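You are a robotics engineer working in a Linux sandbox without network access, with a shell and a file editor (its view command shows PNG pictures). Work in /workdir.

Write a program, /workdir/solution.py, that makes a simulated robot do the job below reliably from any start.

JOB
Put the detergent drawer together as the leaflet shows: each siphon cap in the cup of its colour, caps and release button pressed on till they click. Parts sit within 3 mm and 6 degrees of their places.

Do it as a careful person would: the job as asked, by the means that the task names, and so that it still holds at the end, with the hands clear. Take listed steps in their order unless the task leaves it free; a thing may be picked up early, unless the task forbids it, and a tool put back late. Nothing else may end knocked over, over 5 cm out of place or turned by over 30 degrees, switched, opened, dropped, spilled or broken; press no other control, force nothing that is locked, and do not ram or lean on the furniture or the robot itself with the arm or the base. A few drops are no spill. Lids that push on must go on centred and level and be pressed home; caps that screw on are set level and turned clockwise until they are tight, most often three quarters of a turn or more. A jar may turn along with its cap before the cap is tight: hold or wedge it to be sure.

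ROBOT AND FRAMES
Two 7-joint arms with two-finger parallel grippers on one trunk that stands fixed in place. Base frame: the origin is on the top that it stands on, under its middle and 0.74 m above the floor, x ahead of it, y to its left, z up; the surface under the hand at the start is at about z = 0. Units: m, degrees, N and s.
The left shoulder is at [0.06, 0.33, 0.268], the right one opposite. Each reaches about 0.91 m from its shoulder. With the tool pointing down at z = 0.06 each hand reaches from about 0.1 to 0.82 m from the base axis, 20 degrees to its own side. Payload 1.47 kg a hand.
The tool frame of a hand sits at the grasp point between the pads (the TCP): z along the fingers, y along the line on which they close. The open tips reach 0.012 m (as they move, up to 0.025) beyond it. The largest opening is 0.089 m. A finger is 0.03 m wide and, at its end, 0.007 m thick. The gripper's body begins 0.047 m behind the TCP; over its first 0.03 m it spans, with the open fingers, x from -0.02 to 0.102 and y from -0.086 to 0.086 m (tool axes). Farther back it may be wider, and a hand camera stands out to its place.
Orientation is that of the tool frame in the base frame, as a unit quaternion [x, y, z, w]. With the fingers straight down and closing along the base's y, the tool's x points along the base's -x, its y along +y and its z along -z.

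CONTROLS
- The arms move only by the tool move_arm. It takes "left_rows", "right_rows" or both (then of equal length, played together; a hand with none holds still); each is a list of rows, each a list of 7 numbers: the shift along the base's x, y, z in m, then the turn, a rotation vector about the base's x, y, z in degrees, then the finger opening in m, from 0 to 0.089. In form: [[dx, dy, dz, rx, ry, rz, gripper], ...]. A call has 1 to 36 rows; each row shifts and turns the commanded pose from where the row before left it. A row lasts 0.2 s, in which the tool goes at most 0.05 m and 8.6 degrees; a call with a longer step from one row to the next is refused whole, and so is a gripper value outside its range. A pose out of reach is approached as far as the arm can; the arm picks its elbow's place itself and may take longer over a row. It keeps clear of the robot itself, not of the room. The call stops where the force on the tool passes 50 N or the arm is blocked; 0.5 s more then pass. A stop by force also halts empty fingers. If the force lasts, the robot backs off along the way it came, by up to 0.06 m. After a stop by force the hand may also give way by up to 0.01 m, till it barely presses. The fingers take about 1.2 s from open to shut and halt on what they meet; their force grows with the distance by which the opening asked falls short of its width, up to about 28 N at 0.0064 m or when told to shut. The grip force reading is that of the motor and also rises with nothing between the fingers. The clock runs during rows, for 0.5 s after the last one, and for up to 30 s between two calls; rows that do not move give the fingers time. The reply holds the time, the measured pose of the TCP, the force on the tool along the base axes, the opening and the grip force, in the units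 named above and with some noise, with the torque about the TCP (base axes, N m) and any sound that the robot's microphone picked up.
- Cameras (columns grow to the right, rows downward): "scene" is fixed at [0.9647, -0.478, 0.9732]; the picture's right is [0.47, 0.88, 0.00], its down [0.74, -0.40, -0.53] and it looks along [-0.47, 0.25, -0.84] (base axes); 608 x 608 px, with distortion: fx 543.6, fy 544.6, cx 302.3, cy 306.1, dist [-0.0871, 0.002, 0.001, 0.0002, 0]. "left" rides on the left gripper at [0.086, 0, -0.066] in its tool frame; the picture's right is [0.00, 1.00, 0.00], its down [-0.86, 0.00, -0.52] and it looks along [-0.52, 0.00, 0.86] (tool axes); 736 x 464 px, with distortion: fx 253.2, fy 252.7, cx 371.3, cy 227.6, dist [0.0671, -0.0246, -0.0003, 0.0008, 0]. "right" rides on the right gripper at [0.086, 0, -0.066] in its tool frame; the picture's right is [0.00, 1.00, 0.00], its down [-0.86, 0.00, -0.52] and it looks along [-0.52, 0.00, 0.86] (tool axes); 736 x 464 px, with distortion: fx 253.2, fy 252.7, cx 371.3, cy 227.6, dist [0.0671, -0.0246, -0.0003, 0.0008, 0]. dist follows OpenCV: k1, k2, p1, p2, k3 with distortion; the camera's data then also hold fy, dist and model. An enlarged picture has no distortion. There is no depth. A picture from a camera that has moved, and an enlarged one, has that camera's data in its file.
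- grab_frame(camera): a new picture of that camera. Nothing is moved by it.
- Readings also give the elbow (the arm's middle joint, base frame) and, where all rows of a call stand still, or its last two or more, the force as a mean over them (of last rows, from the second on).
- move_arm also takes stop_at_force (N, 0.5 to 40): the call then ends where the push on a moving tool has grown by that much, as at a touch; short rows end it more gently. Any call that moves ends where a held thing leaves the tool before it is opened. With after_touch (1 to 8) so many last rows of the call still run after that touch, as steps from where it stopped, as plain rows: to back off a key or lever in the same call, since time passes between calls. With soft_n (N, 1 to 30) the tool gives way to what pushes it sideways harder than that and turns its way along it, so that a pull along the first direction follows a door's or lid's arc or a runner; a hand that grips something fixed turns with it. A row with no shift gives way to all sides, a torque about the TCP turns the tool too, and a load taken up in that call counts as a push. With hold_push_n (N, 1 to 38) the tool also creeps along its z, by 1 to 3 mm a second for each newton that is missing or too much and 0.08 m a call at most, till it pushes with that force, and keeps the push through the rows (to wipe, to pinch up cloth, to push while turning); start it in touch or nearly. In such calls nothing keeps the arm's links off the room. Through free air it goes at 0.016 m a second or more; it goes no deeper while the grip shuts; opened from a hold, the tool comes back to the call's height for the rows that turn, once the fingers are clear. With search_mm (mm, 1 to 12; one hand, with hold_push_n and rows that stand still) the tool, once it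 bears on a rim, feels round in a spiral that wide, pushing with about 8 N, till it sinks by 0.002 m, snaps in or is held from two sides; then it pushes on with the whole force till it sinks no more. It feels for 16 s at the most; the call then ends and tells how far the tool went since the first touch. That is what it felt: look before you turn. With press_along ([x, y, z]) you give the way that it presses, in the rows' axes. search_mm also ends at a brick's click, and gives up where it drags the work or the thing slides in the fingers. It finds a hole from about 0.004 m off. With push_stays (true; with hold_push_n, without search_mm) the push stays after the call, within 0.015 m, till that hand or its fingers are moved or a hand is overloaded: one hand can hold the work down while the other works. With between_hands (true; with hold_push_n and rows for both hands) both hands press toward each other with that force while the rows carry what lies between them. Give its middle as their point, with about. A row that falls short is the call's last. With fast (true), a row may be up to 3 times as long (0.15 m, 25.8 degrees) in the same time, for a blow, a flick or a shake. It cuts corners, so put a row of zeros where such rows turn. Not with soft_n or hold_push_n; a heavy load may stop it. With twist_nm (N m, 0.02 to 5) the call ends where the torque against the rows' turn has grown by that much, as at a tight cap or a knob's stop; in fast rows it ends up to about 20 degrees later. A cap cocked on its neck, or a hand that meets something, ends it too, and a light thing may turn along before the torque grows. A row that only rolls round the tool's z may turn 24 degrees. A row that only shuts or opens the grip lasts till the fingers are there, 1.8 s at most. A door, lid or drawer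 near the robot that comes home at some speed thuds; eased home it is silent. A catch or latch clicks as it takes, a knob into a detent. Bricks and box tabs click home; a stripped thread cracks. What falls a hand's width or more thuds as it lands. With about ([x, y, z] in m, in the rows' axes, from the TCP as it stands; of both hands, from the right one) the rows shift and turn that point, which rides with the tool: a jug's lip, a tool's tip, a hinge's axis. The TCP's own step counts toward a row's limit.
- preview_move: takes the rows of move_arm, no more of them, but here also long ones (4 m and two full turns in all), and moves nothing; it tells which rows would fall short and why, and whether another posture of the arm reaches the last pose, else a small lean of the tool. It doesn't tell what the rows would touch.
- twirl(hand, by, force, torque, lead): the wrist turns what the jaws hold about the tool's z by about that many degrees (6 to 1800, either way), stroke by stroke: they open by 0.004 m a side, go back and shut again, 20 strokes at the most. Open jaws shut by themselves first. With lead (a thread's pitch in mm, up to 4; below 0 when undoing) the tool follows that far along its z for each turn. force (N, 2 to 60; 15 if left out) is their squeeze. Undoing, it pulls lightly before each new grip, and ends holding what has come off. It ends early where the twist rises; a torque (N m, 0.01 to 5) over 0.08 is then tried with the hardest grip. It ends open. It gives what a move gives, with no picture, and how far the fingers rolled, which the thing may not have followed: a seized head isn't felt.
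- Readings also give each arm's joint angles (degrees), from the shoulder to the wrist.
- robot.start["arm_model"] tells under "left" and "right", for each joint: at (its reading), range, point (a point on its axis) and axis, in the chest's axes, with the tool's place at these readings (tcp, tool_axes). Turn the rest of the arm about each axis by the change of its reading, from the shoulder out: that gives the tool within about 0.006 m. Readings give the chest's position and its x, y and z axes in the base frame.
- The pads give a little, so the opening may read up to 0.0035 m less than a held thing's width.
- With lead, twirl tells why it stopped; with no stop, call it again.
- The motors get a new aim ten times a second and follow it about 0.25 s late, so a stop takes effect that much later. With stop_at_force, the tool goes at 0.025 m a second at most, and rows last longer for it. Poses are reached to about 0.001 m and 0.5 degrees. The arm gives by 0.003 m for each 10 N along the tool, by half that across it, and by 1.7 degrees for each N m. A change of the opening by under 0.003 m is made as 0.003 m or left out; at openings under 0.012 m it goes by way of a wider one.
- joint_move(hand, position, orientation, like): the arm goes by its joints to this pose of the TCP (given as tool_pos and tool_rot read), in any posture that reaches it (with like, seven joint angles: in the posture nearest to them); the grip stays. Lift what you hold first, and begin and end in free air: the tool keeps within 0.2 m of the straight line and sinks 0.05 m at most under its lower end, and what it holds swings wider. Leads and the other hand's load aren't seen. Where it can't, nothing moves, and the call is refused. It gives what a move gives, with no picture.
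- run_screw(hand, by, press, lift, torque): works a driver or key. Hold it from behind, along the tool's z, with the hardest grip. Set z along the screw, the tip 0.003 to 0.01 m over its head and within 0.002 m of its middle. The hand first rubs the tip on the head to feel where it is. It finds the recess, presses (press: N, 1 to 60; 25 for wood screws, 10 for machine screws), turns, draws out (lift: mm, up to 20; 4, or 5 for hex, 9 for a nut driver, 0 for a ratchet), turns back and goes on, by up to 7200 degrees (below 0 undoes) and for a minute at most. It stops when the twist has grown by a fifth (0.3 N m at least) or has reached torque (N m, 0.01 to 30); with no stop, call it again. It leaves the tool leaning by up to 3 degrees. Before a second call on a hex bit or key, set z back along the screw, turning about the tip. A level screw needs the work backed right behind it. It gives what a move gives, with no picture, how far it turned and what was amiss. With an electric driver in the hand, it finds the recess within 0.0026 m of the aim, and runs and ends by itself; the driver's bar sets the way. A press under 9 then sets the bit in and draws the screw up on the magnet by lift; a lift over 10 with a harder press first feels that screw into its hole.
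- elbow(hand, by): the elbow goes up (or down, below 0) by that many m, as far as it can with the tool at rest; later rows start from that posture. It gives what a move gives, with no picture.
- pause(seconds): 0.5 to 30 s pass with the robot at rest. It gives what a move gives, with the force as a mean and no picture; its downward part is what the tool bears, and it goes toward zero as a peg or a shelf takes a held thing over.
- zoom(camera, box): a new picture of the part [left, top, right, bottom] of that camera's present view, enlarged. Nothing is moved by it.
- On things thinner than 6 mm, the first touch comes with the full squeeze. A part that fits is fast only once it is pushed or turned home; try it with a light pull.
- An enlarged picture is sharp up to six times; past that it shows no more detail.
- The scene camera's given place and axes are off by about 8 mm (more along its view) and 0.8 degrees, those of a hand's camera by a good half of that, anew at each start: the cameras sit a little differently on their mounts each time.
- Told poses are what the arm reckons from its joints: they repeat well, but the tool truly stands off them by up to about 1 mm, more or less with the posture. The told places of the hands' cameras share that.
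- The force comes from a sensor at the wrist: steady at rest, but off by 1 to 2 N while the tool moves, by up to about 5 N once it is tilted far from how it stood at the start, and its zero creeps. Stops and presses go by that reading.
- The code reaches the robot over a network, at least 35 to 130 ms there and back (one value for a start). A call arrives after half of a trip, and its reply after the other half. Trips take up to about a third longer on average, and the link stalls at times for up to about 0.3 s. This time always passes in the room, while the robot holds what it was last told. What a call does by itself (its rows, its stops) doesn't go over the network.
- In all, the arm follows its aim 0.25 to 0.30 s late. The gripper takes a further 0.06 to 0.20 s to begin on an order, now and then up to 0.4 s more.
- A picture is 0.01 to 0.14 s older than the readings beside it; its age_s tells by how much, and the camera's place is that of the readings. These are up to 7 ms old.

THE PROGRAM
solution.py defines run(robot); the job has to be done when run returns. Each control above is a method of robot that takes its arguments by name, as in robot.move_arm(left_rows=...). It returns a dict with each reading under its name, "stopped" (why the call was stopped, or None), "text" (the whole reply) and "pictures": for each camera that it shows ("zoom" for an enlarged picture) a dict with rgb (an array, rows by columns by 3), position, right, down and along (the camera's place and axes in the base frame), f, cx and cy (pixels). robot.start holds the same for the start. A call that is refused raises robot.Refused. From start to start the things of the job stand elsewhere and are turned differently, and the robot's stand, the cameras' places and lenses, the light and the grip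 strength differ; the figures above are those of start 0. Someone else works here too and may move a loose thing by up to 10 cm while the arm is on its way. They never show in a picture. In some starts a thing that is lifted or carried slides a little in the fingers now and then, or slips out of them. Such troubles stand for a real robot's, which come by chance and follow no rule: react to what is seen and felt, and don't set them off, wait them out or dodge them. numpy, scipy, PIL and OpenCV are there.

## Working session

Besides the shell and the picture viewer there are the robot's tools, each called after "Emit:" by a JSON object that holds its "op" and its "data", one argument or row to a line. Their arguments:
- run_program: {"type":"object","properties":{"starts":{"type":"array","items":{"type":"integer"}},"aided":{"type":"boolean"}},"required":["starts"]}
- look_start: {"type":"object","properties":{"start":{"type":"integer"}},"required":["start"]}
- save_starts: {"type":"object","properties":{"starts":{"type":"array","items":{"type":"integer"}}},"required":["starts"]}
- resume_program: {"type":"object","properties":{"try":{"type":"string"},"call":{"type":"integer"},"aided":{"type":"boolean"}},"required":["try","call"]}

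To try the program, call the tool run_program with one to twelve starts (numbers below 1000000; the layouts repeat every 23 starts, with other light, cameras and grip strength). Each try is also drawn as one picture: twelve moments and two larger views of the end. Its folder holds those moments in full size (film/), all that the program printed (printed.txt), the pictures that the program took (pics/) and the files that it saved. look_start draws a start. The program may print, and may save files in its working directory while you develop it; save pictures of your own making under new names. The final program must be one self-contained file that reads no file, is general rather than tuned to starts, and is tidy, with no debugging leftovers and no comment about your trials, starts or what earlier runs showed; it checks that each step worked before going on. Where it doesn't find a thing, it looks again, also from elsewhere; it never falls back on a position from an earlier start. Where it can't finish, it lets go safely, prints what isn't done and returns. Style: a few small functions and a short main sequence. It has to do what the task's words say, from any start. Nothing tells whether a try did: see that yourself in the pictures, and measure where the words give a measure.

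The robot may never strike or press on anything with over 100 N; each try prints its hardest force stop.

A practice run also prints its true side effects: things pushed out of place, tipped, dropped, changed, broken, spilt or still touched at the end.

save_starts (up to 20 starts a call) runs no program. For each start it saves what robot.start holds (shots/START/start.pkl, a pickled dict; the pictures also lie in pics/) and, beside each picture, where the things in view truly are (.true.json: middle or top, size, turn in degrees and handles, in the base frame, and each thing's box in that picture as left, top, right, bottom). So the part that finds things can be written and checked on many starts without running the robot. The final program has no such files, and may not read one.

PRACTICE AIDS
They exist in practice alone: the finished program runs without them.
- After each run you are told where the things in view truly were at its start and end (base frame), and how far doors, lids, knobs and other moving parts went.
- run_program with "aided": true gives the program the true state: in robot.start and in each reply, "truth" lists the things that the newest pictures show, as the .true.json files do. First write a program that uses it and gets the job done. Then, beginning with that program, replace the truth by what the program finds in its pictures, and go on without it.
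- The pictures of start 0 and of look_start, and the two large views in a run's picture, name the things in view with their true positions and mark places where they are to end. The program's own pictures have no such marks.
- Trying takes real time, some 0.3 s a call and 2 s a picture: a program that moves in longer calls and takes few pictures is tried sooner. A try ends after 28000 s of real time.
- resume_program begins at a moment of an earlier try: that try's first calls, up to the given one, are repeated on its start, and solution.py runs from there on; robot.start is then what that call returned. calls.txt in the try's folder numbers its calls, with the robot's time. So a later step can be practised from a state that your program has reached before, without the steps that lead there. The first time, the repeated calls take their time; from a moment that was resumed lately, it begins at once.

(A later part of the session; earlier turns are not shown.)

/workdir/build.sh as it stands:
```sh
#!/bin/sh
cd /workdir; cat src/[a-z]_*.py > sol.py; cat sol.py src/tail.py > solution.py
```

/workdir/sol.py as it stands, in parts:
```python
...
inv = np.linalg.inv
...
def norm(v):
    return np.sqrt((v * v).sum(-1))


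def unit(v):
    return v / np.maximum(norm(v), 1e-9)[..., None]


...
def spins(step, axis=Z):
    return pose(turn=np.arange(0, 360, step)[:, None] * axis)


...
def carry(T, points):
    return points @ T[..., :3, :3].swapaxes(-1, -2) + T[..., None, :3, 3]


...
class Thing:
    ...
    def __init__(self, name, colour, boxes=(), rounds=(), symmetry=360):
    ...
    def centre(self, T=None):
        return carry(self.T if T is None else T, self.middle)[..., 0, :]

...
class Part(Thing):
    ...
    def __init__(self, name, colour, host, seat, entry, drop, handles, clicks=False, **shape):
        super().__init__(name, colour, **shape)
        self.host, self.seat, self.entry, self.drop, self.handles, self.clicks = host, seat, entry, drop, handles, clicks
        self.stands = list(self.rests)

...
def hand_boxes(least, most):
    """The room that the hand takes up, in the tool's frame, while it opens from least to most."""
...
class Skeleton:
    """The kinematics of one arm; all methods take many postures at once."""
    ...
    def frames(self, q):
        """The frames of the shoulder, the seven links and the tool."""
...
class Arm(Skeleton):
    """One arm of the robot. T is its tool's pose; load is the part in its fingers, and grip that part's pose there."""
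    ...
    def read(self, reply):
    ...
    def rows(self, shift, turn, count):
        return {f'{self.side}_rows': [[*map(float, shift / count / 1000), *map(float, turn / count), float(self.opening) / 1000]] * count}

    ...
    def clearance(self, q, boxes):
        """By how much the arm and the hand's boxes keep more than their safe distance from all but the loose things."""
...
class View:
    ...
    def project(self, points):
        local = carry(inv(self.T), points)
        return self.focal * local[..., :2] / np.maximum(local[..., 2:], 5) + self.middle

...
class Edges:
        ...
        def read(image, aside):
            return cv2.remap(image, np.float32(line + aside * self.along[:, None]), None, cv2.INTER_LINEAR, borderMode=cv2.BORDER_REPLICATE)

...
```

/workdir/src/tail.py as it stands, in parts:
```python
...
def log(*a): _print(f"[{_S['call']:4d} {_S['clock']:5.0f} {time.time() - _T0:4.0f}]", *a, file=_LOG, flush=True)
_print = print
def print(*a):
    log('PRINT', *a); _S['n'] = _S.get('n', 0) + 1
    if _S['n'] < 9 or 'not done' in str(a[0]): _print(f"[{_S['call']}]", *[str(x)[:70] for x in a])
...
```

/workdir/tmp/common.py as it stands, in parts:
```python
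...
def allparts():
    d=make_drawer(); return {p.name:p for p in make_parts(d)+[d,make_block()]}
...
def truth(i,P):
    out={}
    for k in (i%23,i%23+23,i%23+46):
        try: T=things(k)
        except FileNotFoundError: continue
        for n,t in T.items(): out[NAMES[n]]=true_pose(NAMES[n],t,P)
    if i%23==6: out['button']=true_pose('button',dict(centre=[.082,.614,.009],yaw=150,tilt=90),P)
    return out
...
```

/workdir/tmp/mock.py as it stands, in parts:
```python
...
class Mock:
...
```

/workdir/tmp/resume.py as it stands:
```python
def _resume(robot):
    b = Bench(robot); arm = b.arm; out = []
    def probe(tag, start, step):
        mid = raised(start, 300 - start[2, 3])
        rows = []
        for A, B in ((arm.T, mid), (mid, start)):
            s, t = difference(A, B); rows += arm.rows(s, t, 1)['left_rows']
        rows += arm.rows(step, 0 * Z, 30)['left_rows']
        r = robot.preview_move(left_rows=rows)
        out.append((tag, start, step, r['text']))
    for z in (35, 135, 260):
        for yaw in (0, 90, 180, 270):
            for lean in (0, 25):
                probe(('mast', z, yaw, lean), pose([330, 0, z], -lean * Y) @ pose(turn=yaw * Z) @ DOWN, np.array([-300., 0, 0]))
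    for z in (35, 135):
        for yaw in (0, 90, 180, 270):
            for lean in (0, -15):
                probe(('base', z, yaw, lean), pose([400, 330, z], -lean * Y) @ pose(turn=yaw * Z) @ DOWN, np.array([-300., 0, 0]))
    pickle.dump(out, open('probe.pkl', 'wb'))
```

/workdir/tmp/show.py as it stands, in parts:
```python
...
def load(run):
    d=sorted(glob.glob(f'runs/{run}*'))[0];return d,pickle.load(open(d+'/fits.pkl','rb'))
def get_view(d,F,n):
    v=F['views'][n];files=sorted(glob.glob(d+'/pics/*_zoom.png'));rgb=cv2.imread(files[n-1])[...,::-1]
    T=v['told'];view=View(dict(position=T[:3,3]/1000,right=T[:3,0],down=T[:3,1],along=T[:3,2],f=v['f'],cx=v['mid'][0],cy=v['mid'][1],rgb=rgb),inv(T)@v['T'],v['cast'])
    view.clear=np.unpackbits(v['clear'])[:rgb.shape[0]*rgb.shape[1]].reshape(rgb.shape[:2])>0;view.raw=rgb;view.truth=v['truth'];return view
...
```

```bash
cd /workdir && rm tmp/resume.py; python3 - <<'E'
import pickle,re
o=pickle.load(open('runs/021_start2/probe.pkl','rb'))
print(o[0][3][:900]);print()
for tag,s,st,t in o:
    m=re.findall(r'row (\d+): ([^;]*); short by ([0-9.]+)',t)
    print(tag,[(int(a),b[:28],c) for a,b,c in m[:1]], 'x=',s[0,3]-10*(int(m[0][0])-2)+1000*float(m[0][2]) if m else t[:100])
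E
grep -h "joint_move . dq[0-9][0-9]" runs/01[6-9]*/log.txt | cut -c1-200 | head -20
```

```text
left hand would fall short: row 24, 25, 26, 27, 28, 29, 30, 31, 32 (row 24: the arm would meet the robot's body; short by 0.013 m and 0.0 degrees; no clear posture reaches the last pose from here)

('mast', 35, 0, 0) [(24, 'the arm would meet the robot', '0.013')] x= 123.0
('mast', 35, 0, 25) [(19, 'the arm would meet the robot', '0.008')] x= 168.0
('mast', 35, 90, 0) [(24, 'the arm would meet the robot', '0.005')] x= 115.0
('mast', 35, 90, 25) [(21, 'the arm would meet the robot', '0.006')] x= 146.0
('mast', 35, 180, 0) [(29, 'the arm would meet the robot', '0.01')] x= 70.0
('mast', 35, 180, 25) [(24, 'the arm would meet the robot', '0.012')] x= 122.0
('mast', 35, 270, 0) [(24, 'the arm would meet the robot', '0.005')] x= 115.0
('mast', 35, 270, 25) [(20, 'joint 1 at its end (1 is at ', '0.009')] x= 159.0
('mast', 135, 0, 0) [(26, 'the arm would meet the robot', '0.006')] x= 96.0
('mast', 135, 0, 25) [(22, 'the arm would meet the robot', '0.006')] x= 136.0
('mast', 135, 90, 0) [(28, 'the arm would meet the robot', '0.01')] x= 80.0
('mast', 135, 90, 25) [(25, 'the arm would meet the robot', '0.011')] x= 111.0
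('mast', 135, 180, 0) [(31, 'the arm would meet the robot', '0.005')] x= 45.0
('mast', 135, 180, 25) [(26, 'the arm would meet the robot', '0.007')] x= 97.0
('mast', 135, 270, 0) [(28, 'the arm would meet the robot', '0.01')] x= 80.0
('mast', 135, 270, 25) [(25, 'the arm would meet the robot', '0.01')] x= 110.0
('mast', 260, 0, 0) [(29, 'the arm would meet the robot', '0.004')] x= 64.0
('mast', 260, 0, 25) [(25, 'the arm would meet the robot', '0.004')] x= 104.0
('mast', 260, 90, 0) [(31, 'the arm would meet the robot', '0.007')] x= 47.0
('mast', 260, 90, 25) [(28, 'the arm would meet the robot', '0.009')] x= 79.0
('mast', 260, 180, 0) [] x= every row is in reach
('mast', 260, 180, 25) [(29, 'the arm would meet the robot', '0.01')] x= 70.0
('mast', 260, 270, 0) [(31, 'the arm would meet the robot', '0.007')] x= 47.0
('mast', 260, 270, 25) [(28, 'the arm would meet the robot', '0.009')] x= 79.0
('base', 35, 0, 0) [(18, 'the arm would meet the robot', '0.006')] x= 246.0
('base', 35, 0, -15) [(21, 'the arm would meet the robot', '0.006')] x= 216.0
('base', 35, 90, 0) [(17, 'the arm would meet the robot', '0.005')] x= 255.0
('base', 35, 90, -15) [(23, 'the arm would meet the robot', '0.013')] x= 203.0
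('base', 35, 180, 0) [(16, 'joint 4 at its end (1 is at ', '0.008')] x= 268.0
('base', 35, 180, -15) [(1, 'joint 2, 7 at its end (1 is ', '0.207')] x= 617.0
('base', 35, 270, 0) [(1, 'the arm would meet the robot', '0.043')] x= 453.0
('base', 35, 270, -15) [(1, 'the arm would meet the robot', '0.027')] x= 437.0
('base', 135, 0, 0) [(20, 'the arm would meet the robot', '0.012')] x= 232.0
('base', 135, 0, -15) [(21, 'the arm would meet the robot', '0.006')] x= 216.0
('base', 135, 90, 0) [(21, 'the arm would meet the robot', '0.006')] x= 216.0
('base', 135, 90, -15) [(24, 'the arm would meet the robot', '0.012')] x= 192.0
('base', 135, 180, 0) [(24, 'the arm would meet the robot', '0.011')] x= 191.0
('base', 135, 180, -15) [(1, 'joint 2, 7 at its end (1 is ', '0.207')] x= 617.0
('base', 135, 270, 0) [(1, 'the arm would meet the robot', '0.043')] x= 453.0
('base', 135, 270, -15) [(1, 'the arm would meet the robot', '0.027')] x= 437.0
[  87   122  401]  joint_move r dq41.9 q[ 66 -53  37  85 -60 106   2] -> p [  26.5 -250.4  796.3] F [-0.3  0.3 -0.1] w8.0 g0.0 
[  93   124  408]  joint_move r dq27.3 q[ 87 -57  57  76 -76 120   7] -> p [ -83.  -437.9  794.8] F [ 0.1  0.2 -0.2] w8.0 g0.0 
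[  95   126  413]  joint_move r dq23.7 q[ 88 -67  65  71 -76 120   5] -> p [-128.6 -552.8  753. ] F [ 0.   0.2 -0.3] w8.0 g0.0 
[  97   127  415]  joint_move r dq25.4 q[ 87 -70  72  68 -78 121   5] -> p [-168.2 -601.2  717.8] F [ 0.  -0.1 -0.8] w8.0 g0.0 
[  98   128  417]  joint_move r dq54.2 q[ 86 -78  82  66 -80 116   6] -> p [-244.  -688.   645.7] F [-0.1  0.2 -0.6] w8.0 g0.0 
[  99   130  421]  joint_move r dq54.1 q[ 86 -78  82  66 -80 116   6] -> p [-243.8 -688.6  646.3] F [-0.2  0.2 -0.2] w8.0 g0.1 
[ 125   176  560]  joint_move r dq41.8 q[  91  -80  -46  138  -61  126 -171] -> p [ 349.6 -401.4  262.4] F [ 0.1 -0.1  0.1] w8.0 g0.0 
[ 144   211  667]  joint_move r dq185.5 q[106 -24  21  76 166 -95 -75] -> p [ -60.7 -134.8  584.5] F [-0.4  0.2 -0.2] w16.0 g0.1 
[ 152   229  717]  joint_move r dq13.6 q[-13 -70 136  21  44  83 113] -> p [-649.4  -75.7  183.9] F [-0.3  0.1 -0.1] w16.0 g0.0 
```

```bash
cd /workdir && grep "joint_move l" runs/019_start5/log.txt | cut -c1-150; grep "joint_move r dq" runs/019_start5/log.txt | tail -22| cut -c1-130; W=250 tmp/lg 019_start5 335 350 | cut -c1-220 | tail -8; cat > tmp/g2.py <<'E'
exec(open('tmp/g1.py').read().split("R=Mock")[0])
R=Mock(5);b=MB(R);arm=b.idle
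l=[x for x in open(f'runs/019_start5/log.txt') if 'joint_move l' in x][-1];b.arm.q=np.array(l.split('q[')[1].split(']')[0].split(),float);b.arm.T=b.arm.frames(b.arm.q)[0,8]
for q in ([91,9,-2,128,-40,73,-39],[72,8,13,130,-35,69,-46],[67,2,10,135,-19,57,-62]):
    q=np.array([q],float);arm.clearance(q,hand_boxes(89,89));F=arm.frames(q)[0];print(arm.gaps.T,F[:,:3,3].round().tolist(),F[8,:3,:3].round(2).T.tolist())
E
python3 tmp/g2.py
```

```text
[  11    14   48]  joint_move l dq6.7 q[ 63   4   3  41  16  97 105] -> p [ 184.3 -120.7  715.2] F [0.3 0.1 0. ] w89.0 g0.0 
[  12    17   54]  joint_move l dq1.4 q[  0 -30   3  73   8  98 114] -> p [345.3 271.5 709.3] F [ 0.3 -0.3  0.1] w89.0 g0.2 
[  13    19   58]  joint_move l dq0.3 q[-60 -63   1 104  -1 100 123] -> p [131.8 452.2 615.7] F [-0.2  0.   0. ] w89.0 g0.0 
[  14    21   63]  joint_move l dq0.3 q[-61 -57 -17 131 -15 104 115] -> p [ 25.6 527.4 379.7] F [ 0.3 -0.1 -0.1] w89.0 g0.0 
[  92   128  393]  joint_move r dq5.8 q[-41   4  -6 129   0  48 -85] -> p [ 370.  -656.9  135.5] F [-0.1 -0.3  0.1] w89.0 g0.0 
[ 100   140  427]  joint_move r dq0.6 q[-25 -27  15 158   9  48  13] -> p [ 353.8 -385.4  132.3] F [ 0.1 -0.3 -0.2] w2.9 g25.4 
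[ 115   157  479]  joint_move r dq0.7 q[-34  14   1 115   0  50  87] -> p [ 489.3 -610.5  134.6] F [ 0.3 -0.3 -0.2] w89.0 g0.1 
[ 123   167  508]  joint_move r dq1.1 q[-19 -28   1 161   1  47 102] -> p [ 331.6 -418.5  126.6] F [ 0.  -0.1 -0.1] w8.0 g28.3 
[ 138   184  557]  joint_move r dq1.5 q[  9 -34 -30 160 -20  52  28] -> p [ 328.5 -424.1  135. ] F [ 0.2 -0.2 -0.2] w89.0 g0.1 
[ 143   196  586]  joint_move r dq0.6 q[ 27 -42   5 167  12  83  14] -> p [ 139.3 -232.8  134.5] F [-0.3  0.   0.1] w89.0 g0.2 
[ 151   207  617]  joint_move r dq0.6 q[ 41 -31  -4 139  32  72  45] -> p [250.9 -42.1 298. ] F [-0.4  0.1  0. ] w16.0 g28.0 
[ 152   208  622]  joint_move r dq5.8 q[ 45  -2   8 140  39  52  56] -> p [216.6  32.  121.6] F [-0.2 -0.2  0.1] w16.0 g27.5 
[ 161   222  660]  joint_move r dq4.1 q[ 63  -6   4 140   0  47  96] -> p [216.7  32.5 135.7] F [-0.1  0.  -0.3] w89.0 g0.0 
[ 177   242  709]  joint_move r dq0.6 q[ 60  -6   7 140   1  47  96] -> p [216.7  32.6 135. ] F [ 0.1 -0.3 -0.2] w88.3 g0.1 
[ 193   263  763]  joint_move r dq0.5 q[ 57  -6  10 140   2  47  95] -> p [216.5  32.5 135.3] F [ 0.  -0.1 -0.2] w89.0 g0.1 
[ 209   285  818]  joint_move r dq0.4 q[ 54  -6  12 140   2  47  95] -> p [216.9  32.  135.5] F [-0.2 -0.3 -0.1] w89.0 g0.1 
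[ 225   309  881]  joint_move r dq1.6 q[ 65  -6   2 140   0  47 -83] -> p [216.3  32.5 135.7] F [-0.1 -0.1 -0.1] w89.0 g0.0 
[ 241   330  942]  joint_move r dq0.5 q[ 62  -6   5 140   1  47 -84] -> p [217.   32.1 134.5] F [-0.2 -0.6 -0.1] w89.0 g0.1 
[ 257   351 1005]  joint_move r dq0.4 q[ 58  -6   8 140   1  47 -84] -> p [217.1  31.8 134.7] F [ 0.   0.  -0.2] w89.0 g0.0 
[ 273   372 1069]  joint_move r dq0.4 q[ 55  -6  12 140   2  47 -84] -> p [216.6  32.7 134.6] F [-0.3 -0.2 -0.3] w89.0 g0.0 
[ 289   393 1144]  joint_move r dq0.2 q[ 52  -6  15 140   2  47 -85] -> p [216.4  31.6 135.5] F [-0.1 -0.1 -0.2] w89.0 g0.0 
[ 305   414 1211]  joint_move r dq0.5 q[ 50  -6  17 140   2  47 -85] -> p [216.6  31.9 135. ] F [-0.4  0.4 -0.1] w89.0 g0.0 
[ 313   424 1244]  joint_move r dq0.2 q[ 48  -5  18 142   3  42 -86] -> p [215.4  31.9 116.7] F [-0.3 -0.1 -0.3] w15.7 g28.2 
[ 323   437 1288]  joint_move r dq1.9 q[ 67   2  10 135 -19  57 -62] -> p [193.6  21.2 107.2] F [-0.2 -0.1 -0.3] w89.0 g0.0 
[ 325   438 1290]  joint_move r dq8.7 q[ 70   6  13 131 -31  65 -50] -> p [200.2  22.8 115.2] F [-0.2 -0.2 -0.2] w89.0 g0.0 
[ 328   439 1293]  joint_move r dq4.1 q[ 71   7  13 130 -34  68 -47] -> p [203.6  26.2 117.9] F [ 0.   0.  -0.2] w89.0 g0.0 
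[343 442 1302] mv r n1 d[1.2 1.8 1.1] r[-0.1 -1.2 0.1] o89.0 -> p [204.6 26.8 118.9] F [-0.1 -0.1 -0.2] w89.0 g0.1 
[344 442 1302] joint_move REFUSED it found no way there; nothing moved [91. 9. -2. 128. -40. 73. -39.]
[345 442 1302] joint_move REFUSED it found no way there; nothing moved [81. 8. 5. 129. -37. 70. -43.]
[346 442 1303] joint_move REFUSED it found no way there; nothing moved [76. 8. 9. 129. -36. 69. -45.]
[347 442 1303] joint_move REFUSED it found no way there; nothing moved [74. 8. 11. 130. -35. 69. -46.]
[348 443 1305] mv r n1 d[1.2 1.8 1.1] r[-0.1 -1.2 0.1] o89.0 -> p [204.6 26.8 118.9] F [-0.1 0. -0.2] w89.0 g0.0 
[349 443 1305] joint_move REFUSED it found no way there; nothing moved [91. 9. -2. 128. -40. 73. -39.]
[350 443 1306] joint_move REFUSED it found no way there; nothing moved [81. 8. 5. 129. -37. 70. -43.]
[[  3. 161.  56. 140.]] [[60.0, -330.0, 268.0], [60.0, -330.0, 268.0], [60.0, -330.0, 268.0], [59.0, -284.0, 557.0], [60.0, -232.0, 549.0], [66.0, 58.0, 352.0], [66.0, 58.0, 352.0], [113.0, 87.0, 241.0], [205.0, 34.0, 135.0]] [[-0.62, 0.35, -0.7], [0.49, 0.87, -0.0], [0.61, -0.35, -0.71]]
[[  7. 158.  46. 135.]] [[60.0, -330.0, 268.0], [60.0, -330.0, 268.0], [60.0, -330.0, 268.0], [73.0, -291.0, 558.0], [77.0, -239.0, 551.0], [96.0, 48.0, 349.0], [96.0, 48.0, 349.0], [132.0, 77.0, 235.0], [204.0, 22.0, 116.0]] [[-0.72, 0.35, -0.6], [0.5, 0.86, -0.1], [0.48, -0.37, -0.8]]
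[[ 48. 150.  62. 152.]] [[60.0, -330.0, 268.0], [60.0, -330.0, 268.0], [60.0, -330.0, 268.0], [64.0, -321.0, 561.0], [76.0, -269.0, 559.0], [140.0, 14.0, 362.0], [140.0, 14.0, 362.0], [164.0, 62.0, 250.0], [196.0, 22.0, 109.0]] [[-0.84, 0.44, -0.31], [0.49, 0.86, -0.13], [0.21, -0.26, -0.94]]
```

```bash
cd /workdir && cat > tmp/g3.py <<'E'
from mock import *
for i in [*range(13),36,*range(14,23)]:
    P=allparts();tr=truth(i,P);c={n:P[n].centre(T)[:2] for n,T in tr.items() if n in P and n!='block'}
    s=np.sign(sum(v[1] for n,v in c.items() if P[n].colour!='white'))
    own=np.array([60,330*s]);oth=np.array([60,-330*s])
    d={n:norm(v-own) for n,v in c.items()}
    print(i,'L' if s>0 else 'R','drawer own %d other %d'%(d['drawer'],norm(c['drawer']-oth)),'near',{n:(int(v),int(norm(c[n]-oth))) for n,v in d.items() if v<210},'far',{n:int(v) for n,v in d.items() if v>600},'mast',{n:int(norm(v)) for n,v in c.items() if norm(v)<190})
E
python3 tmp/g3.py
```

```text
0 R drawer own 322 other 664 near {'divider': (201, 459), 'green cap': (166, 696)} far {'cover': 626, 'front': 654} mast {'divider': 149, 'flap': 169}
1 L drawer own 273 other 736 near {'green cap': (172, 490)} far {} mast {'green cap': 163}
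2 R drawer own 315 other 571 near {'cover': (149, 518), 'blue cap': (122, 672)} far {} mast {}
3 L drawer own 226 other 708 near {'blue cup': (153, 507)} far {} mast {'divider': 176, 'flap': 158, 'blue cup': 185}
4 R drawer own 269 other 855 near {'cover': (138, 563), 'front': (203, 468)} far {'green cup': 666} mast {'front': 135}
5 R drawer own 266 other 751 near {'blue cap': (135, 567), 'button': (167, 633)} far {} mast {'front': 166}
6 L drawer own 214 other 593 near {} far {} mast {'blue cup': 124}
7 L drawer own 228 other 771 near {'blue cup': (193, 467), 'green cap': (179, 552)} far {} mast {'blue cup': 156}
8 R drawer own 219 other 820 near {'front': (193, 497)} far {} mast {}
9 R drawer own 274 other 680 near {'cover': (154, 527)} far {} mast {'front': 162}
10 R drawer own 302 other 753 near {'blue cup': (205, 794)} far {} mast {'front': 87}
11 R drawer own 281 other 631 near {'cover': (181, 479), 'button': (109, 684)} far {'green cap': 617} mast {'cover': 166}
12 R drawer own 428 other 720 near {'green cap': (123, 539)} far {} mast {}
36 R drawer own 328 other 676 near {'blue cup': (115, 605)} far {'green cup': 639} mast {}
14 R drawer own 236 other 667 near {} far {'blue cup': 616, 'green cup': 684} mast {'cover': 170}
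15 L drawer own 260 other 613 near {'blue cup': (165, 748), 'green cap': (190, 483)} far {} mast {'divider': 175, 'flap': 155, 'green cup': 139, 'green cap': 150}
16 L drawer own 319 other 742 near {'blue cup': (160, 568)} far {} mast {'flap': 172}
17 R drawer own 247 other 811 near {'button': (147, 624)} far {'blue cup': 725} mast {'cover': 188}
18 R drawer own 214 other 671 near {'cover': (190, 488), 'front': (206, 460)} far {'blue cup': 611, 'green cap': 617} mast {'front': 129}
19 L drawer own 352 other 636 near {'green cup': (162, 610)} far {'front': 679, 'button': 633} mast {'blue cup': 145, 'green cap': 118}
20 R drawer own 236 other 793 near {'cover': (205, 498), 'front': (207, 463), 'button': (121, 643)} far {'green cup': 753} mast {'front': 130}
21 R drawer own 212 other 770 near {'cover': (122, 547), 'blue cap': (112, 772), 'button': (143, 581)} far {'green cap': 606} mast {}
22 L drawer own 303 other 702 near {'blue cup': (125, 574), 'green cup': (134, 527)} far {'front': 656} mast {'flap': 188}
```

```bash
cd /workdir && cat > tmp/resume.py <<'E'
def _resume(robot):
    arm = Arm.__new__(Arm); Skeleton.__init__(arm, 'right'); arm.side = 'right'; arm.bias = 0 * Z; arm.load = None; arm.opening = 0; arm.read(robot.start)
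    _print(arm.q, arm.T[:3, :3].T.round(2).tolist())
    for name, s, t in (('up', [0, 0, 90], 0 * Z), ('up out5', [5, 0, 90], 0 * Z), ('up out15', [15, 0, 90], 0 * Z), ('up out40', [40, 0, 90], 0 * Z), ('up y', [0, 30, 90], 0 * Z), ('up -y', [0, -30, 90], 0 * Z), ('lean out', [0, 0, 90], 10 * Y), ('lean in', [0, 0, 90], -10 * Y), ('yaw', [0, 0, 90], 20 * Z), ('-yaw', [0, 0, 90], -20 * Z), ('in', [-30, 0, 0], 0 * Z)):
        r = robot.preview_move(**arm.rows(np.array(s, float), t, 9)); _print(name, re.sub(r'.*would fall short: row[ ,0-9]*', '', r['text'])[:110])
E
./build.sh
```

```text
(no output)
```

Emit:
{"op": "resume_program", "data": {
  "try": "019_start2",
  "call": 144,
  "aided": true
}}

```text
start 2: the program ran to its end; ended at 192 s after 11 calls; force stops 0; side effects: drawer softener siphon is still touched; picture: runs/022_start2/film.png
truly, at the start (base frame, m): detergent drawer middle [0.333, -0.172, 0.023], turned -54.0 degrees; drawer divider middle [0.435, -0.386, 0.036], turned -50.0 degrees; liquid flap middle [0.401, -0.414, 0.035], turned 40.0 degrees; softener cup middle [0.351, -0.506, 0.016], turned -62.0 degrees; bleach cup middle [0.287, -0.317, 0.016], turned -87.0 degrees; cup cover middle [0.104, -0.187, 0.009], turned 72.0 degrees; drawer front middle [0.185, 0.098, 0.029], turned -90.0 degrees; blue siphon cap middle [0.182, -0.331, 0.008], turned -9.0 degrees; green siphon cap middle [0.491, -0.308, 0.008], turned -89.0 degrees; release button middle [0.184, -0.061, 0.009], turned 72.0 degrees; leaflet middle [0.534, -0.026, 0.133], turned -53.0 degrees; slotted block middle [0.418, -0.4, 0.01], turned -50.0 degrees
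truly, at the end (base frame, m): detergent drawer middle [0.333, -0.171, 0.023], turned -54.0 degrees; drawer divider middle [0.335, -0.173, 0.032], turned -54.0 degrees; liquid flap middle [0.336, -0.223, 0.031], turned 127.0 degrees; softener cup middle [0.33, -0.118, 0.02], turned -54.0 degrees; bleach cup middle [0.373, -0.176, 0.02], turned -54.0 degrees; cup cover middle [0.104, -0.187, 0.009], turned 72.0 degrees; drawer front middle [0.185, 0.098, 0.029], turned -90.0 degrees; blue siphon cap middle [0.182, -0.331, 0.008], turned 38.0 degrees; green siphon cap middle [0.491, -0.308, 0.008], turned -89.0 degrees; release button middle [0.184, -0.061, 0.009], turned 72.0 degrees; slotted block middle [0.418, -0.4, 0.01], turned -50.0 degrees
[-37.6 -23.5  41.2 173.7  21.3  57.5 -11.4] [[0.86, -0.13, -0.5], [-0.14, -0.99, 0.0], [-0.49, 0.07, -0.87]]
up (row 2: the arm would meet the robot's body; short by 0.005 m and 0.0 degrees; another posture of the arm reac
up out5 every row is in reach
up out15 every row is in reach
up out40 every row is in reach
up y (row 2: the arm would meet the robot's body; short by 0.005 m and 0.0 degrees; another posture of the arm reac
up -y every row is in reach
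lean out (row 2: the arm would meet the robot's body; short by 0.006 m and 1.0 degrees; another posture of the arm reac
lean in every row is in reach
yaw every row is in reach
-yaw (row 2: the arm would meet the robot's body; short by 0.006 m and 1.0 degrees; another posture of the arm reac
in (row 4: the arm would meet the robot's body; short by 0.003 m and 0.0 degrees; no clear posture reaches the la
clock 0 calls 11 pics 0 cpu 1 wall 482
```

```bash
cd /workdir && rm tmp/resume.py; W=175 tmp/lg 019_start9 50 84 | sed 's/ yaw[-0-9.]* tilt[0-9]*$//' | head -75
```

```text
[50 88 246] joint_move r dq0.8 q[-5 25 4 99 -2 56 -45] -> p [634.7 -344.6 135.1] F [0. 0.3 0.] w88.9 g0.0 
[50 88 246] LOOK divider
[50 88 246] IDENTIFY ['divider'] [637.1 -345.7 35.6]
[51 88 249] rec divider q0.99 e423 c[637.4 -345.8 35.3] yaw134.6 z[0.0, 0.0, 1.0] ERR[0.4 0.2 -0.7]
[52 91 254] mv r n4 d[1.5 -1. -39.] r[-0.3 -0. 0.2] o40.0 -> p [636.3 -347.2 95.6] F [0.3 0.2 0.3] w40.2 g0.1 
[53 91 256] fit divider q0.92 e368 c[637.7 -346.2 35.] yaw-45.4 z[0.0, 0.0, 1.0] d[0.3 -0.4 -0.3] ERR[0.7 -0.2 -1.]
[54 92 258] mv r n1 d[-0.3 1.5 0.5] r[0. -0.1 -0.3] o40.0 -> p [636.5 -346. 96.6] F [0.1 0.4 0.] w40.2 g0.0 
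[55 94 261] mv r n6 d[-0.5 0.3 -21.8] r[0.1 0. 0.1] o40.0 saf=5 -> p [635.9 -345.4 74.3] F [0.2 0.1 -0.3] w40.2 g0.1 
[56 95 265] mv r n1 d[0. 0. 0.] o0.0 -> p [635.9 -345.4 74.3] F [0.4 0.5 0.2] w32.0 g27.3 
[57 97 272] mv r n6 d[0. 0. 83.6] o0.0 -> p [635.7 -345.7 158.6] F [0.4 0.3 -0.6] w32.0 g27.7 
[58 97 274] fit divider q0.93 e435 c[637.5 -346.4 119.3] yaw-45.6 z[0.01, 0.0, 1.0] d[0.4 -0.1 0.3] r[0.1 0.2 0.] ERR[1.5 -0.4 -0.7]
[58 97 274] fit divider q0.92 e428 c[637.6 -346.5 119.3] yaw-45.6 z[0.01, 0.0, 1.0] d[0.5 -0.2 0.4] r[0.1 0.3 -0.1] ERR[1.6 -0.5 -0.7]
[58 97 274] fit divider q0.92 e428 c[637.7 -346.5 119.3] yaw-45.7 z[0.01, -0.0, 1.0] d[0.5 -0.2 0.4] r[0.1 0.3 -0.1] ERR[1.7 -0.5 -0.7]
[58 97 274] INSERT divider
[59 99 283] joint_move r dq0.4 q[7 -35 0 160 0 55 -39] -> p [333.1 -296.8 157.3] F [0.6 0.1 -0.2] w32.0 g27.3 
[59 99 283] LINE_UP divider 46
[60 99 286] fit drawer q0.92 e1394 c[332.5 -294.6 22.6] yaw-44.0 z[-0.0, -0.0, 1.0] d[-0.2 0. -0.4] r[0.1 -0.1 0.] ERR[0.5 -0.6 -0.4]
[60 99 286] fit drawer q0.92 e1381 c[332.5 -294.6 22.6] yaw-44.0 z[-0.0, -0.0, 1.0] d[-0.2 0. -0.4] r[0.1 -0.1 0.] ERR[0.5 -0.6 -0.4]
[61 99 288] fit divider q0.97 e481 c[335.4 -296.7 115.5] yaw-44.3 z[-0.01, -0.01, 1.0] d[0. -0.1 -3.] r[0.3 -0.5 -0.3] ERR[1.4 -0.7 -1.5]
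[62 101 292] mv r n3 d[-0.1 -0.1 -37.9] r[-0.3 0.3 0.2] o0.0 -> p [333. -296.5 119.4] F [-0.1 0.2 -0.4] w32.0 g28.3 
[63 101 294] fit drawer q0.91 e1364 c[332.8 -294.5 22.6] yaw-44.1 z[-0.0, -0.0, 1.0] d[0.3 0.1 -0.] ERR[0.8 -0.5 -0.4]
[63 101 294] fit drawer q0.91 e1363 c[332.8 -294.5 22.6] yaw-44.1 z[-0.0, -0.0, 1.0] d[0.3 0.1 -0.] ERR[0.8 -0.5 -0.4]
[64 101 296] fit divider q0.89 e399 c[335.5 -297.1 77.2] yaw-44.3 z[0.0, 0.0, 1.0] d[0.1 -0.1 0.1] r[-0.2 0.2 -0.1] ERR[1.5 -1.1 -0.8]
[64 101 296] fit divider q0.89 e395 c[335.6 -297.1 77.2] yaw-44.4 z[0.0, 0.0, 1.0] d[0.1 -0.1 0.1] r[-0.2 0.2 -0.1] ERR[1.6 -1.1 -0.8]
[64 101 296] fit divider q0.87 e383 c[335.8 -297.3 77.2] yaw-44.5 z[0.0, 0.0, 1.0] d[0.3 -0.3 0.1] r[-0. 0.3 -0.2] ERR[1.8 -1.3 -0.8]
[65 102 299] mv r n1 d[-0.3 -0.2 0.3] r[0.4 -0.1 0.3] o0.0 -> p [333. -296.6 120.4] F [0. 0.2 -0.3] w32.0 g28.1 
[65 102 299] LOWER 4
[66 104 306] mv r n6 d[0. 0. -8.] o0.0 saf=3 -> p [333.3 -296.5 114.8] F [-0.2 0.4 0.7] w32.0 g27.8 stopped in row 6 (right hand): force by as much as was asked; the commanded
[67 107 317] mv r n12 d[0. 0. 0.] o0.0 hold_push_n=3 press_along=[0, 0, -1] -> p [332.8 -296.9 113.9] F [0.2 -0.1 3.4] w32.0 g27.9 
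[68 108 321] mv r n2 d[0. 0. -1.5] o0.0 saf=3 -> p [333.2 -296.9 112.9] F [0.4 -0.6 4.1] w32.0 g27.5 
[69 110 328] mv r n13 d[0. 0. -38.5] o0.0 saf=5 -> p [333.6 -297.3 105.7] F [0.3 0.4 -0.2] w32.8 g27.7 stopped in row 5 (right hand): force by as much as was asked; the comman
[70 113 342] mv r n12 d[0. 0. 0.] o0.0 hold_push_n=3 press_along=[0, 0, -1] -> p [333. -297.1 105.1] F [0.1 0.1 2.6] w32.8 g28.1 
[71 114 346] mv r n1 d[0. 0. 0.] o0.0 saf=3 -> p [332.9 -297.3 105.] F [-0.2 -0.5 2.9] w32.8 g27.9 
[72 115 350] mv r n11 d[0. 0. -30.6] o0.0 saf=5 -> p [332.8 -296.4 104.6] F [0.7 0.2 1.4] w32.8 g27.4 stopped in row 3 (right hand): force by as much as was asked; the command
[73 118 365] mv r n12 d[0. 0. 0.] o0.0 hold_push_n=3 press_along=[0, 0, -1] -> p [333.1 -297.2 104.8] F [0.2 0.5 3.7] w32.8 g28.0 
[74 119 368] mv r n1 d[0. 0. 0.] o0.0 saf=3 -> p [333.1 -297.2 104.8] F [0.2 0.5 3.6] w32.8 g27.3 
[75 120 373] mv r n11 d[0. 0. -30.4] o0.0 saf=5 -> p [332.8 -297.2 104.] F [0. 0.6 0.5] w32.8 g27.8 stopped in row 3 (right hand): force by as much as was asked; the commanded
[76 120 374] fit divider q0.75 e256 c[333.4 -297.6 62.1] yaw-42.6 z[0.07, -0.05, 1.0] d[-1.4 -0. 0.3] r[2.5 3.6 1.4] ERR[1.4 -2.6 -1.9]
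[76 120 374] fit divider q0.90 e425 c[333.4 -296.8 62.9] yaw-43.7 z[0.09, -0.06, 0.99] d[-1.4 0.7 1.] r[3.1 4.8 0.3] ERR[1.4 -1.8 -1.1]
[76 120 374] fit divider q0.88 e396 c[333.4 -296.8 62.9] yaw-43.7 z[0.09, -0.07, 0.99] d[-1.4 0.8 1.] r[3.2 4.8 0.3] ERR[1.4 -1.8 -1.1]
[77 121 380] mv r n3 d[0. 0. 16.4] o0.0 -> p [332.5 -296.3 120.7] F [0.1 0.6 -0.6] w32.8 g27.8 
[77 121 380] LINE_UP divider 46
[78 121 382] fit drawer q0.66 e532 c[332.4 -295.2 22.5] yaw-43.4 z[-0.0, -0.0, 1.0] d[-0.4 -0.7 -0.1] r[0.1 0. 0.6] ERR[3.4 -2.2 -0.5]
[78 121 382] fit drawer q0.91 e1369 c[330.3 -293.2 22.4] yaw-43.4 z[-0.0, -0.0, 1.0] d[-2.5 1.3 -0.1] r[0. -0. 0.7] ERR[1.3 -0.2 -0.6]
[79 121 385] fit divider q0.83 e339 c[333.2 -296. 79.4] yaw-43.7 z[0.08, -0.06, 0.99] d[0. 0. 0.1] r[0.2 -0.2 -0.] ERR[1.2 -1. -0.6]
[79 121 385] fit divider q0.84 e354 c[333.2 -296. 79.4] yaw-43.6 z[0.08, -0.06, 0.99] d[-0. 0. 0.1] r[0.2 -0.1 -0.] ERR[1.2 -1. -0.6]
[79 121 385] fit divider q0.83 e345 c[333.2 -296. 79.3] yaw-43.6 z[0.08, -0.06, 0.99] d[-0. 0. 0.] r[0.2 -0.2 -0.] ERR[1.2 -1. -0.7]
[80 123 388] mv r n1 d[-3.9 2.8 -2.1] r[-3.3 -4.9 0.2] o0.0 -> p [328.4 -294.5 118.4] F [0.1 0.1 -0.6] w32.8 g27.4 
[81 123 390] fit drawer q0.91 e1351 c[330.2 -293.5 22.5] yaw-43.4 z[-0.0, -0.0, 1.0] d[-0.1 -0.2 0.1] r[0.1 -0. -0.] ERR[1.2 -0.5 -0.5]
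[81 123 390] fit drawer q0.91 e1350 c[330.2 -293.5 22.5] yaw-43.4 z[-0.0, -0.0, 1.0] d[-0.1 -0.2 0.1] r[0.1 -0. -0.] ERR[1.2 -0.5 -0.5]
[82 123 392] fit divider q0.92 e425 c[333. -296.5 77.4] yaw-43.6 z[-0.01, -0.0, 1.0] d[-0. -0. -0.1] r[-0.2 -0. 0.] ERR[1. -1.5 -0.6]
[82 123 392] fit divider q0.93 e443 c[333. -296.5 77.4] yaw-43.6 z[-0.01, -0.0, 1.0] d[-0. -0. -0.1] r[-0.2 -0. 0.] ERR[1. -1.5 -0.6]
[82 123 392] fit divider q0.95 e459 c[332.6 -296.2 77.4] yaw-43.4 z[-0.01, -0.0, 1.0] d[-0.4 0.2 -0.2] r[-0.3 -0.3 0.3] ERR[0.6 -1.2 -0.6]
[83 124 395] mv r n1 d[-0.1 0.6 0.1] r[-0.1 0.2 0.2] o0.0 -> p [329. -293.3 118.6] F [0.5 0.6 -0.9] w32.8 g27.9 
[83 124 395] LOWER 4
[84 126 405] mv r n6 d[0. 0. -8.] o0.0 saf=3 -> p [329.2 -293.3 110.7] F [0.2 1.3 0.7] w32.4 g27.9 
```

```bash
cd /workdir && grep -n "FIT_PART" runs/019_start7/log.txt; awk '/FIT_PART front/,0' runs/019_start7/log.txt | grep -v rivals | grep " zoom\|fit front\|rec front\|LOWER" | sed 's/  */ /g' | cut -c1-170 | head -40;  awk '/FIT_PART button/,/FIT_PART front/' runs/019_start7/log.txt | grep " zoom\|LOWER\|LINE_UP" | sed 's/  */ /g' | tail -12
```

```text
113:[  43    66  194] FIT_PART divider
160:[  66    94  286] FIT_PART flap
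300:[ 111   140  436] FIT_PART blue cup
360:[ 139   176  541] FIT_PART green cup
418:[ 162   205  628] FIT_PART blue cap
555:[ 238   306  889] FIT_PART green cap
648:[ 285   371 1096] FIT_PART cover
697:[ 307   397 1195] FIT_PART button
783:[ 353   463 1410] FIT_PART front
[ 355 466 1418] zoom left pic 139 [183 0 570 244]
[ 355 466 1419] rec front q0.76 e251 c[521.9 518.4 28.5] yaw94.2 z[0.01, -0.0, 1.0] ERR[-1.1 0.4 -0.5] yaw94.0 tilt0
[ 357 469 1425] zoom left pic 140 [120 0 618 314]
[ 357 469 1425] fit front q0.77 e248 c[522. 518.8 28.1] yaw94.1 z[0.0, -0.0, 1.0] d[ 0. 0.4 -0.4] r[ 0.1 -0. -0. ] ERR[-1. 0.8 -0.9] yaw94.0 tilt0
[ 361 476 1444] zoom left pic 141 [ 77 0 644 357]
[ 361 476 1444] fit front q0.94 e322 c[522.9 518.6 116.5] yaw94.4 z[0.0, -0.01, 1.0] d[ 1.1 0.3 -1.9] r[0.6 0.2 0.3] ERR[-0.1 0.6 -2.5] yaw94.0 tilt0
[ 374 484 1484] zoom left pic 142 [358 0 736 238]
[ 375 484 1488] zoom left pic 143 [ 77 0 639 354]
[ 375 484 1488] fit front q0.93 e314 c[172.8 369.8 118. ] yaw22.0 z[-0.01, 0.02, 1.0] d[ 0.1 -0.3 -0.7] r[-1.1 -0.4 -0.1] ERR[-0.2 -1.2 -3. ] yaw22.0 tilt1
[ 377 487 1494] zoom left pic 144 [327 0 736 258]
[ 378 487 1497] zoom left pic 145 [ 78 0 642 355]
[ 378 487 1497] fit front q0.92 e311 c[173.5 371.6 74.8] yaw22.0 z[-0.0, -0.01, 1.0] d[ 0.2 0.1 -0. ] r[ 0.3 -0.3 -0.1] ERR[ 0.5 -0.4 -3.2] yaw22.0 tilt1
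[ 378 487 1497] fit front q0.91 e325 c[173. 372.8 75.1] yaw22.0 z[-0.01, 0.0, 1.0] d[-0.3 1.3 0.2] r[-0.3 -0.6 -0.1] ERR[ 0. 0.8 -2.9] yaw22.0 tilt1
[ 378 487 1498] fit front q0.91 e320 c[173.1 372.6 75.1] yaw22.0 z[-0.01, 0.0, 1.0] d[-0.2 1. 0.2] r[-0.1 -0.6 -0.1] ERR[ 0.1 0.6 -2.9] yaw22.0 tilt1
[ 379 488 1501] LOWER 4
[ 388 505 1582] zoom left pic 146 [ 79 0 643 355]
[ 388 505 1582] fit front q0.87 e274 c[173.7 370.4 32.3] yaw22.2 z[0.0, 0.01, 1.0] d[-0.1 -0.4 0.1] r[-0.8 0.2 0.1] ERR[ 0.7 -1.6 -2.7] yaw22.0 tilt1
[ 388 505 1582] fit front q0.88 e291 c[173.5 370.8 32.4] yaw22.2 z[-0.0, 0.02, 1.0] d[-0.3 0.1 0.2] r[-1.2 0.2 0.1] ERR[ 0.5 -1.2 -2.6] yaw22.0 tilt1
[ 388 505 1582] fit front q0.87 e290 c[173.6 373. 34.1] yaw22.3 z[-0.03, 0.0, 1.0] d[-0.2 2.2 1.9] r[-0.2 -1.3 0.1] ERR[ 0.6 1. -0.9] yaw22.0 tilt1
[ 392 510 1599] zoom left pic 147 [332 0 736 255]
[ 393 510 1602] zoom left pic 148 [127 0 608 303]
[ 393 510 1602] fit front q0.93 e427 c[172.7 371.4 28.5] yaw22.5 z[0.01, 0.0, 1.0] d[-0.1 0.4 -0.1] r[-0.1 0.5 -0.1] ERR[-0.3 -0.6 -1.5] yaw22.0 tilt0
[ 327 430 1300] zoom left pic 129 [277 137 460 252]
[ 329 432 1307] zoom left pic 130 [287 206 452 310]
[ 333 438 1324] zoom left pic 131 [269 230 467 355]
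[ 334 440 1333] LINE_UP button 17
[ 335 440 1335] zoom left pic 132 [ 0 0 531 335]
[ 336 440 1338] zoom left pic 133 [271 229 467 353]
[ 338 443 1344] zoom left pic 134 [ 0 0 736 464]
[ 339 443 1348] zoom left pic 135 [271 229 468 353]
[ 340 444 1350] LOWER 4 11
[ 343 447 1361] zoom left pic 136 [271 229 467 353]
[ 347 452 1374] zoom left pic 137 [ 0 0 557 351]
[ 348 452 1377] zoom left pic 138 [273 177 463 297]
```

```bash
cd /workdir && python3 tmp/show.py 019_start7 139,141,145,134
```

```text
(no output)
```

View /workdir/tmp/v.png

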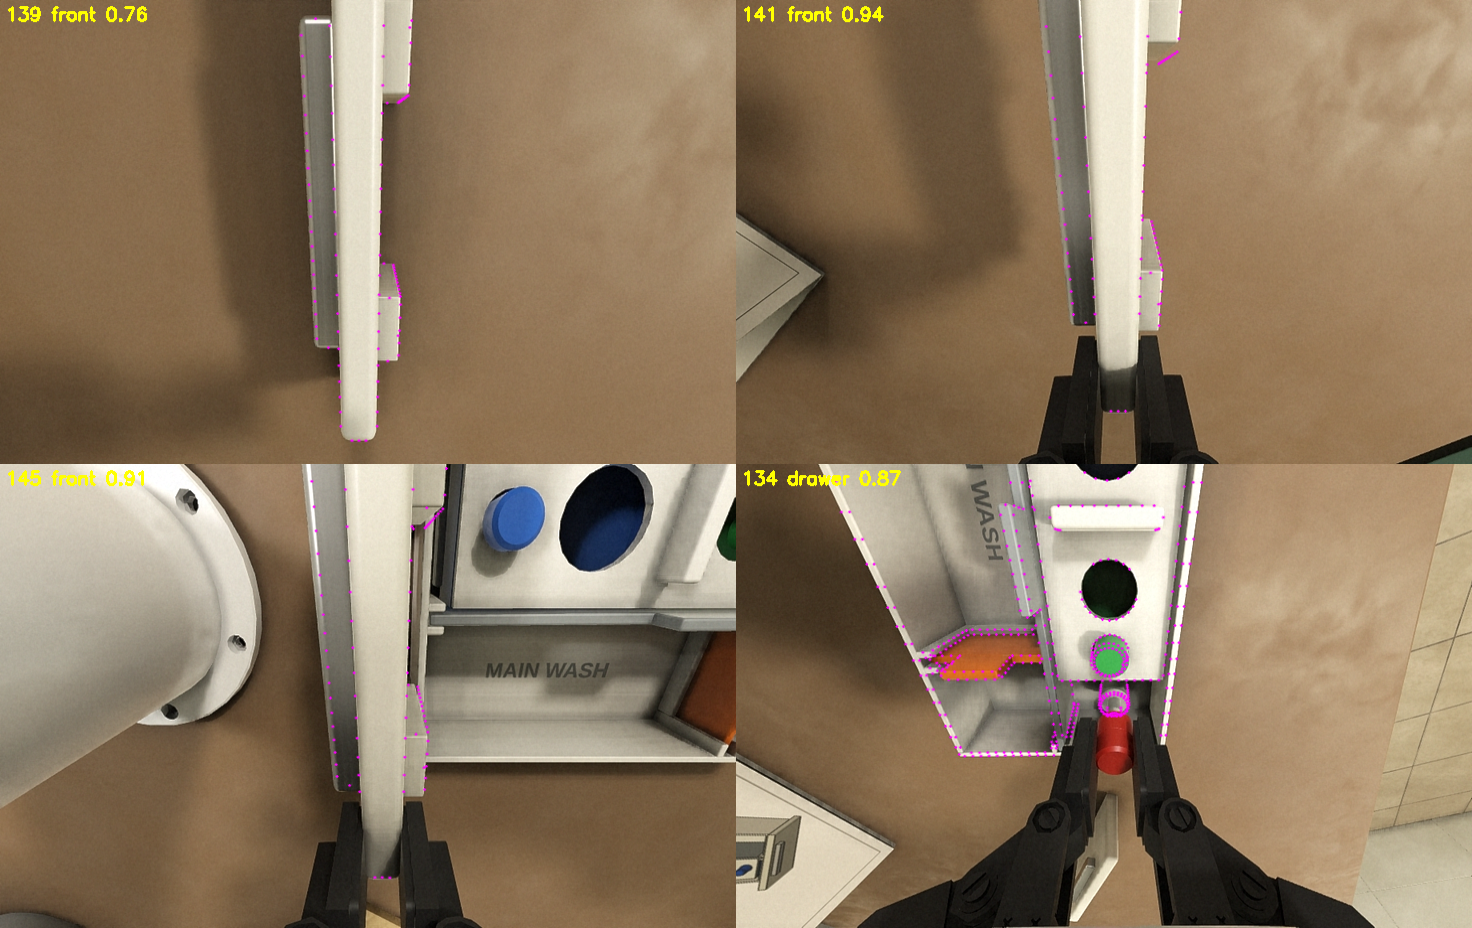

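```bash
cd /workdir && cat > tmp/t3.py <<'E'
from show import *
d,F=load('019_start7');P=allparts();ims=[]
for f in F['fits']:
    if f['name']=='drawer' and f['out'][1]>.8 and f['pic'] not in [i[0] for i in ims]:
        v=F['views'][f['pic']];p=carry(f['out'][0],np.array([76,31,28.]))[0];loc=carry(inv(v['T']),p)[0]
        ray=unit(v['T'][:3,3]-p);ims.append((f['pic'],v['f']/loc[2],ray[2],f,p))
ims=[i for i in ims if i[2]<.93 and i[0]<128];ims.sort(key=lambda i:-i[1]);out=[]
for n,s,_,f,p in ims[:8]:
    v=get_view(d,F,n);c=v.project(p)[0];k=400/(60*s)
    M=np.c_[np.eye(2)*k,200-c*k];im=cv2.warpAffine(np.ascontiguousarray(v.raw),M,(400,400),flags=cv2.INTER_CUBIC)
    for z,r,col in((26,9,(0,255,0)),(43,3,(255,255,0))):
        for q in v.project(carry(f['out'][0],np.array([76,31,z])+r*spins(30)[:,:3,0]))*k+M[:,2]: cv2.circle(im,tuple(q.astype(int)),1,col,-1)
    out.append(im)
cv2.imwrite('tmp/v.png',np.vstack([np.hstack(out[:4]),np.hstack(out[4:])])[...,::-1])
E
python3 tmp/t3.py
```

```text
(no output)
```

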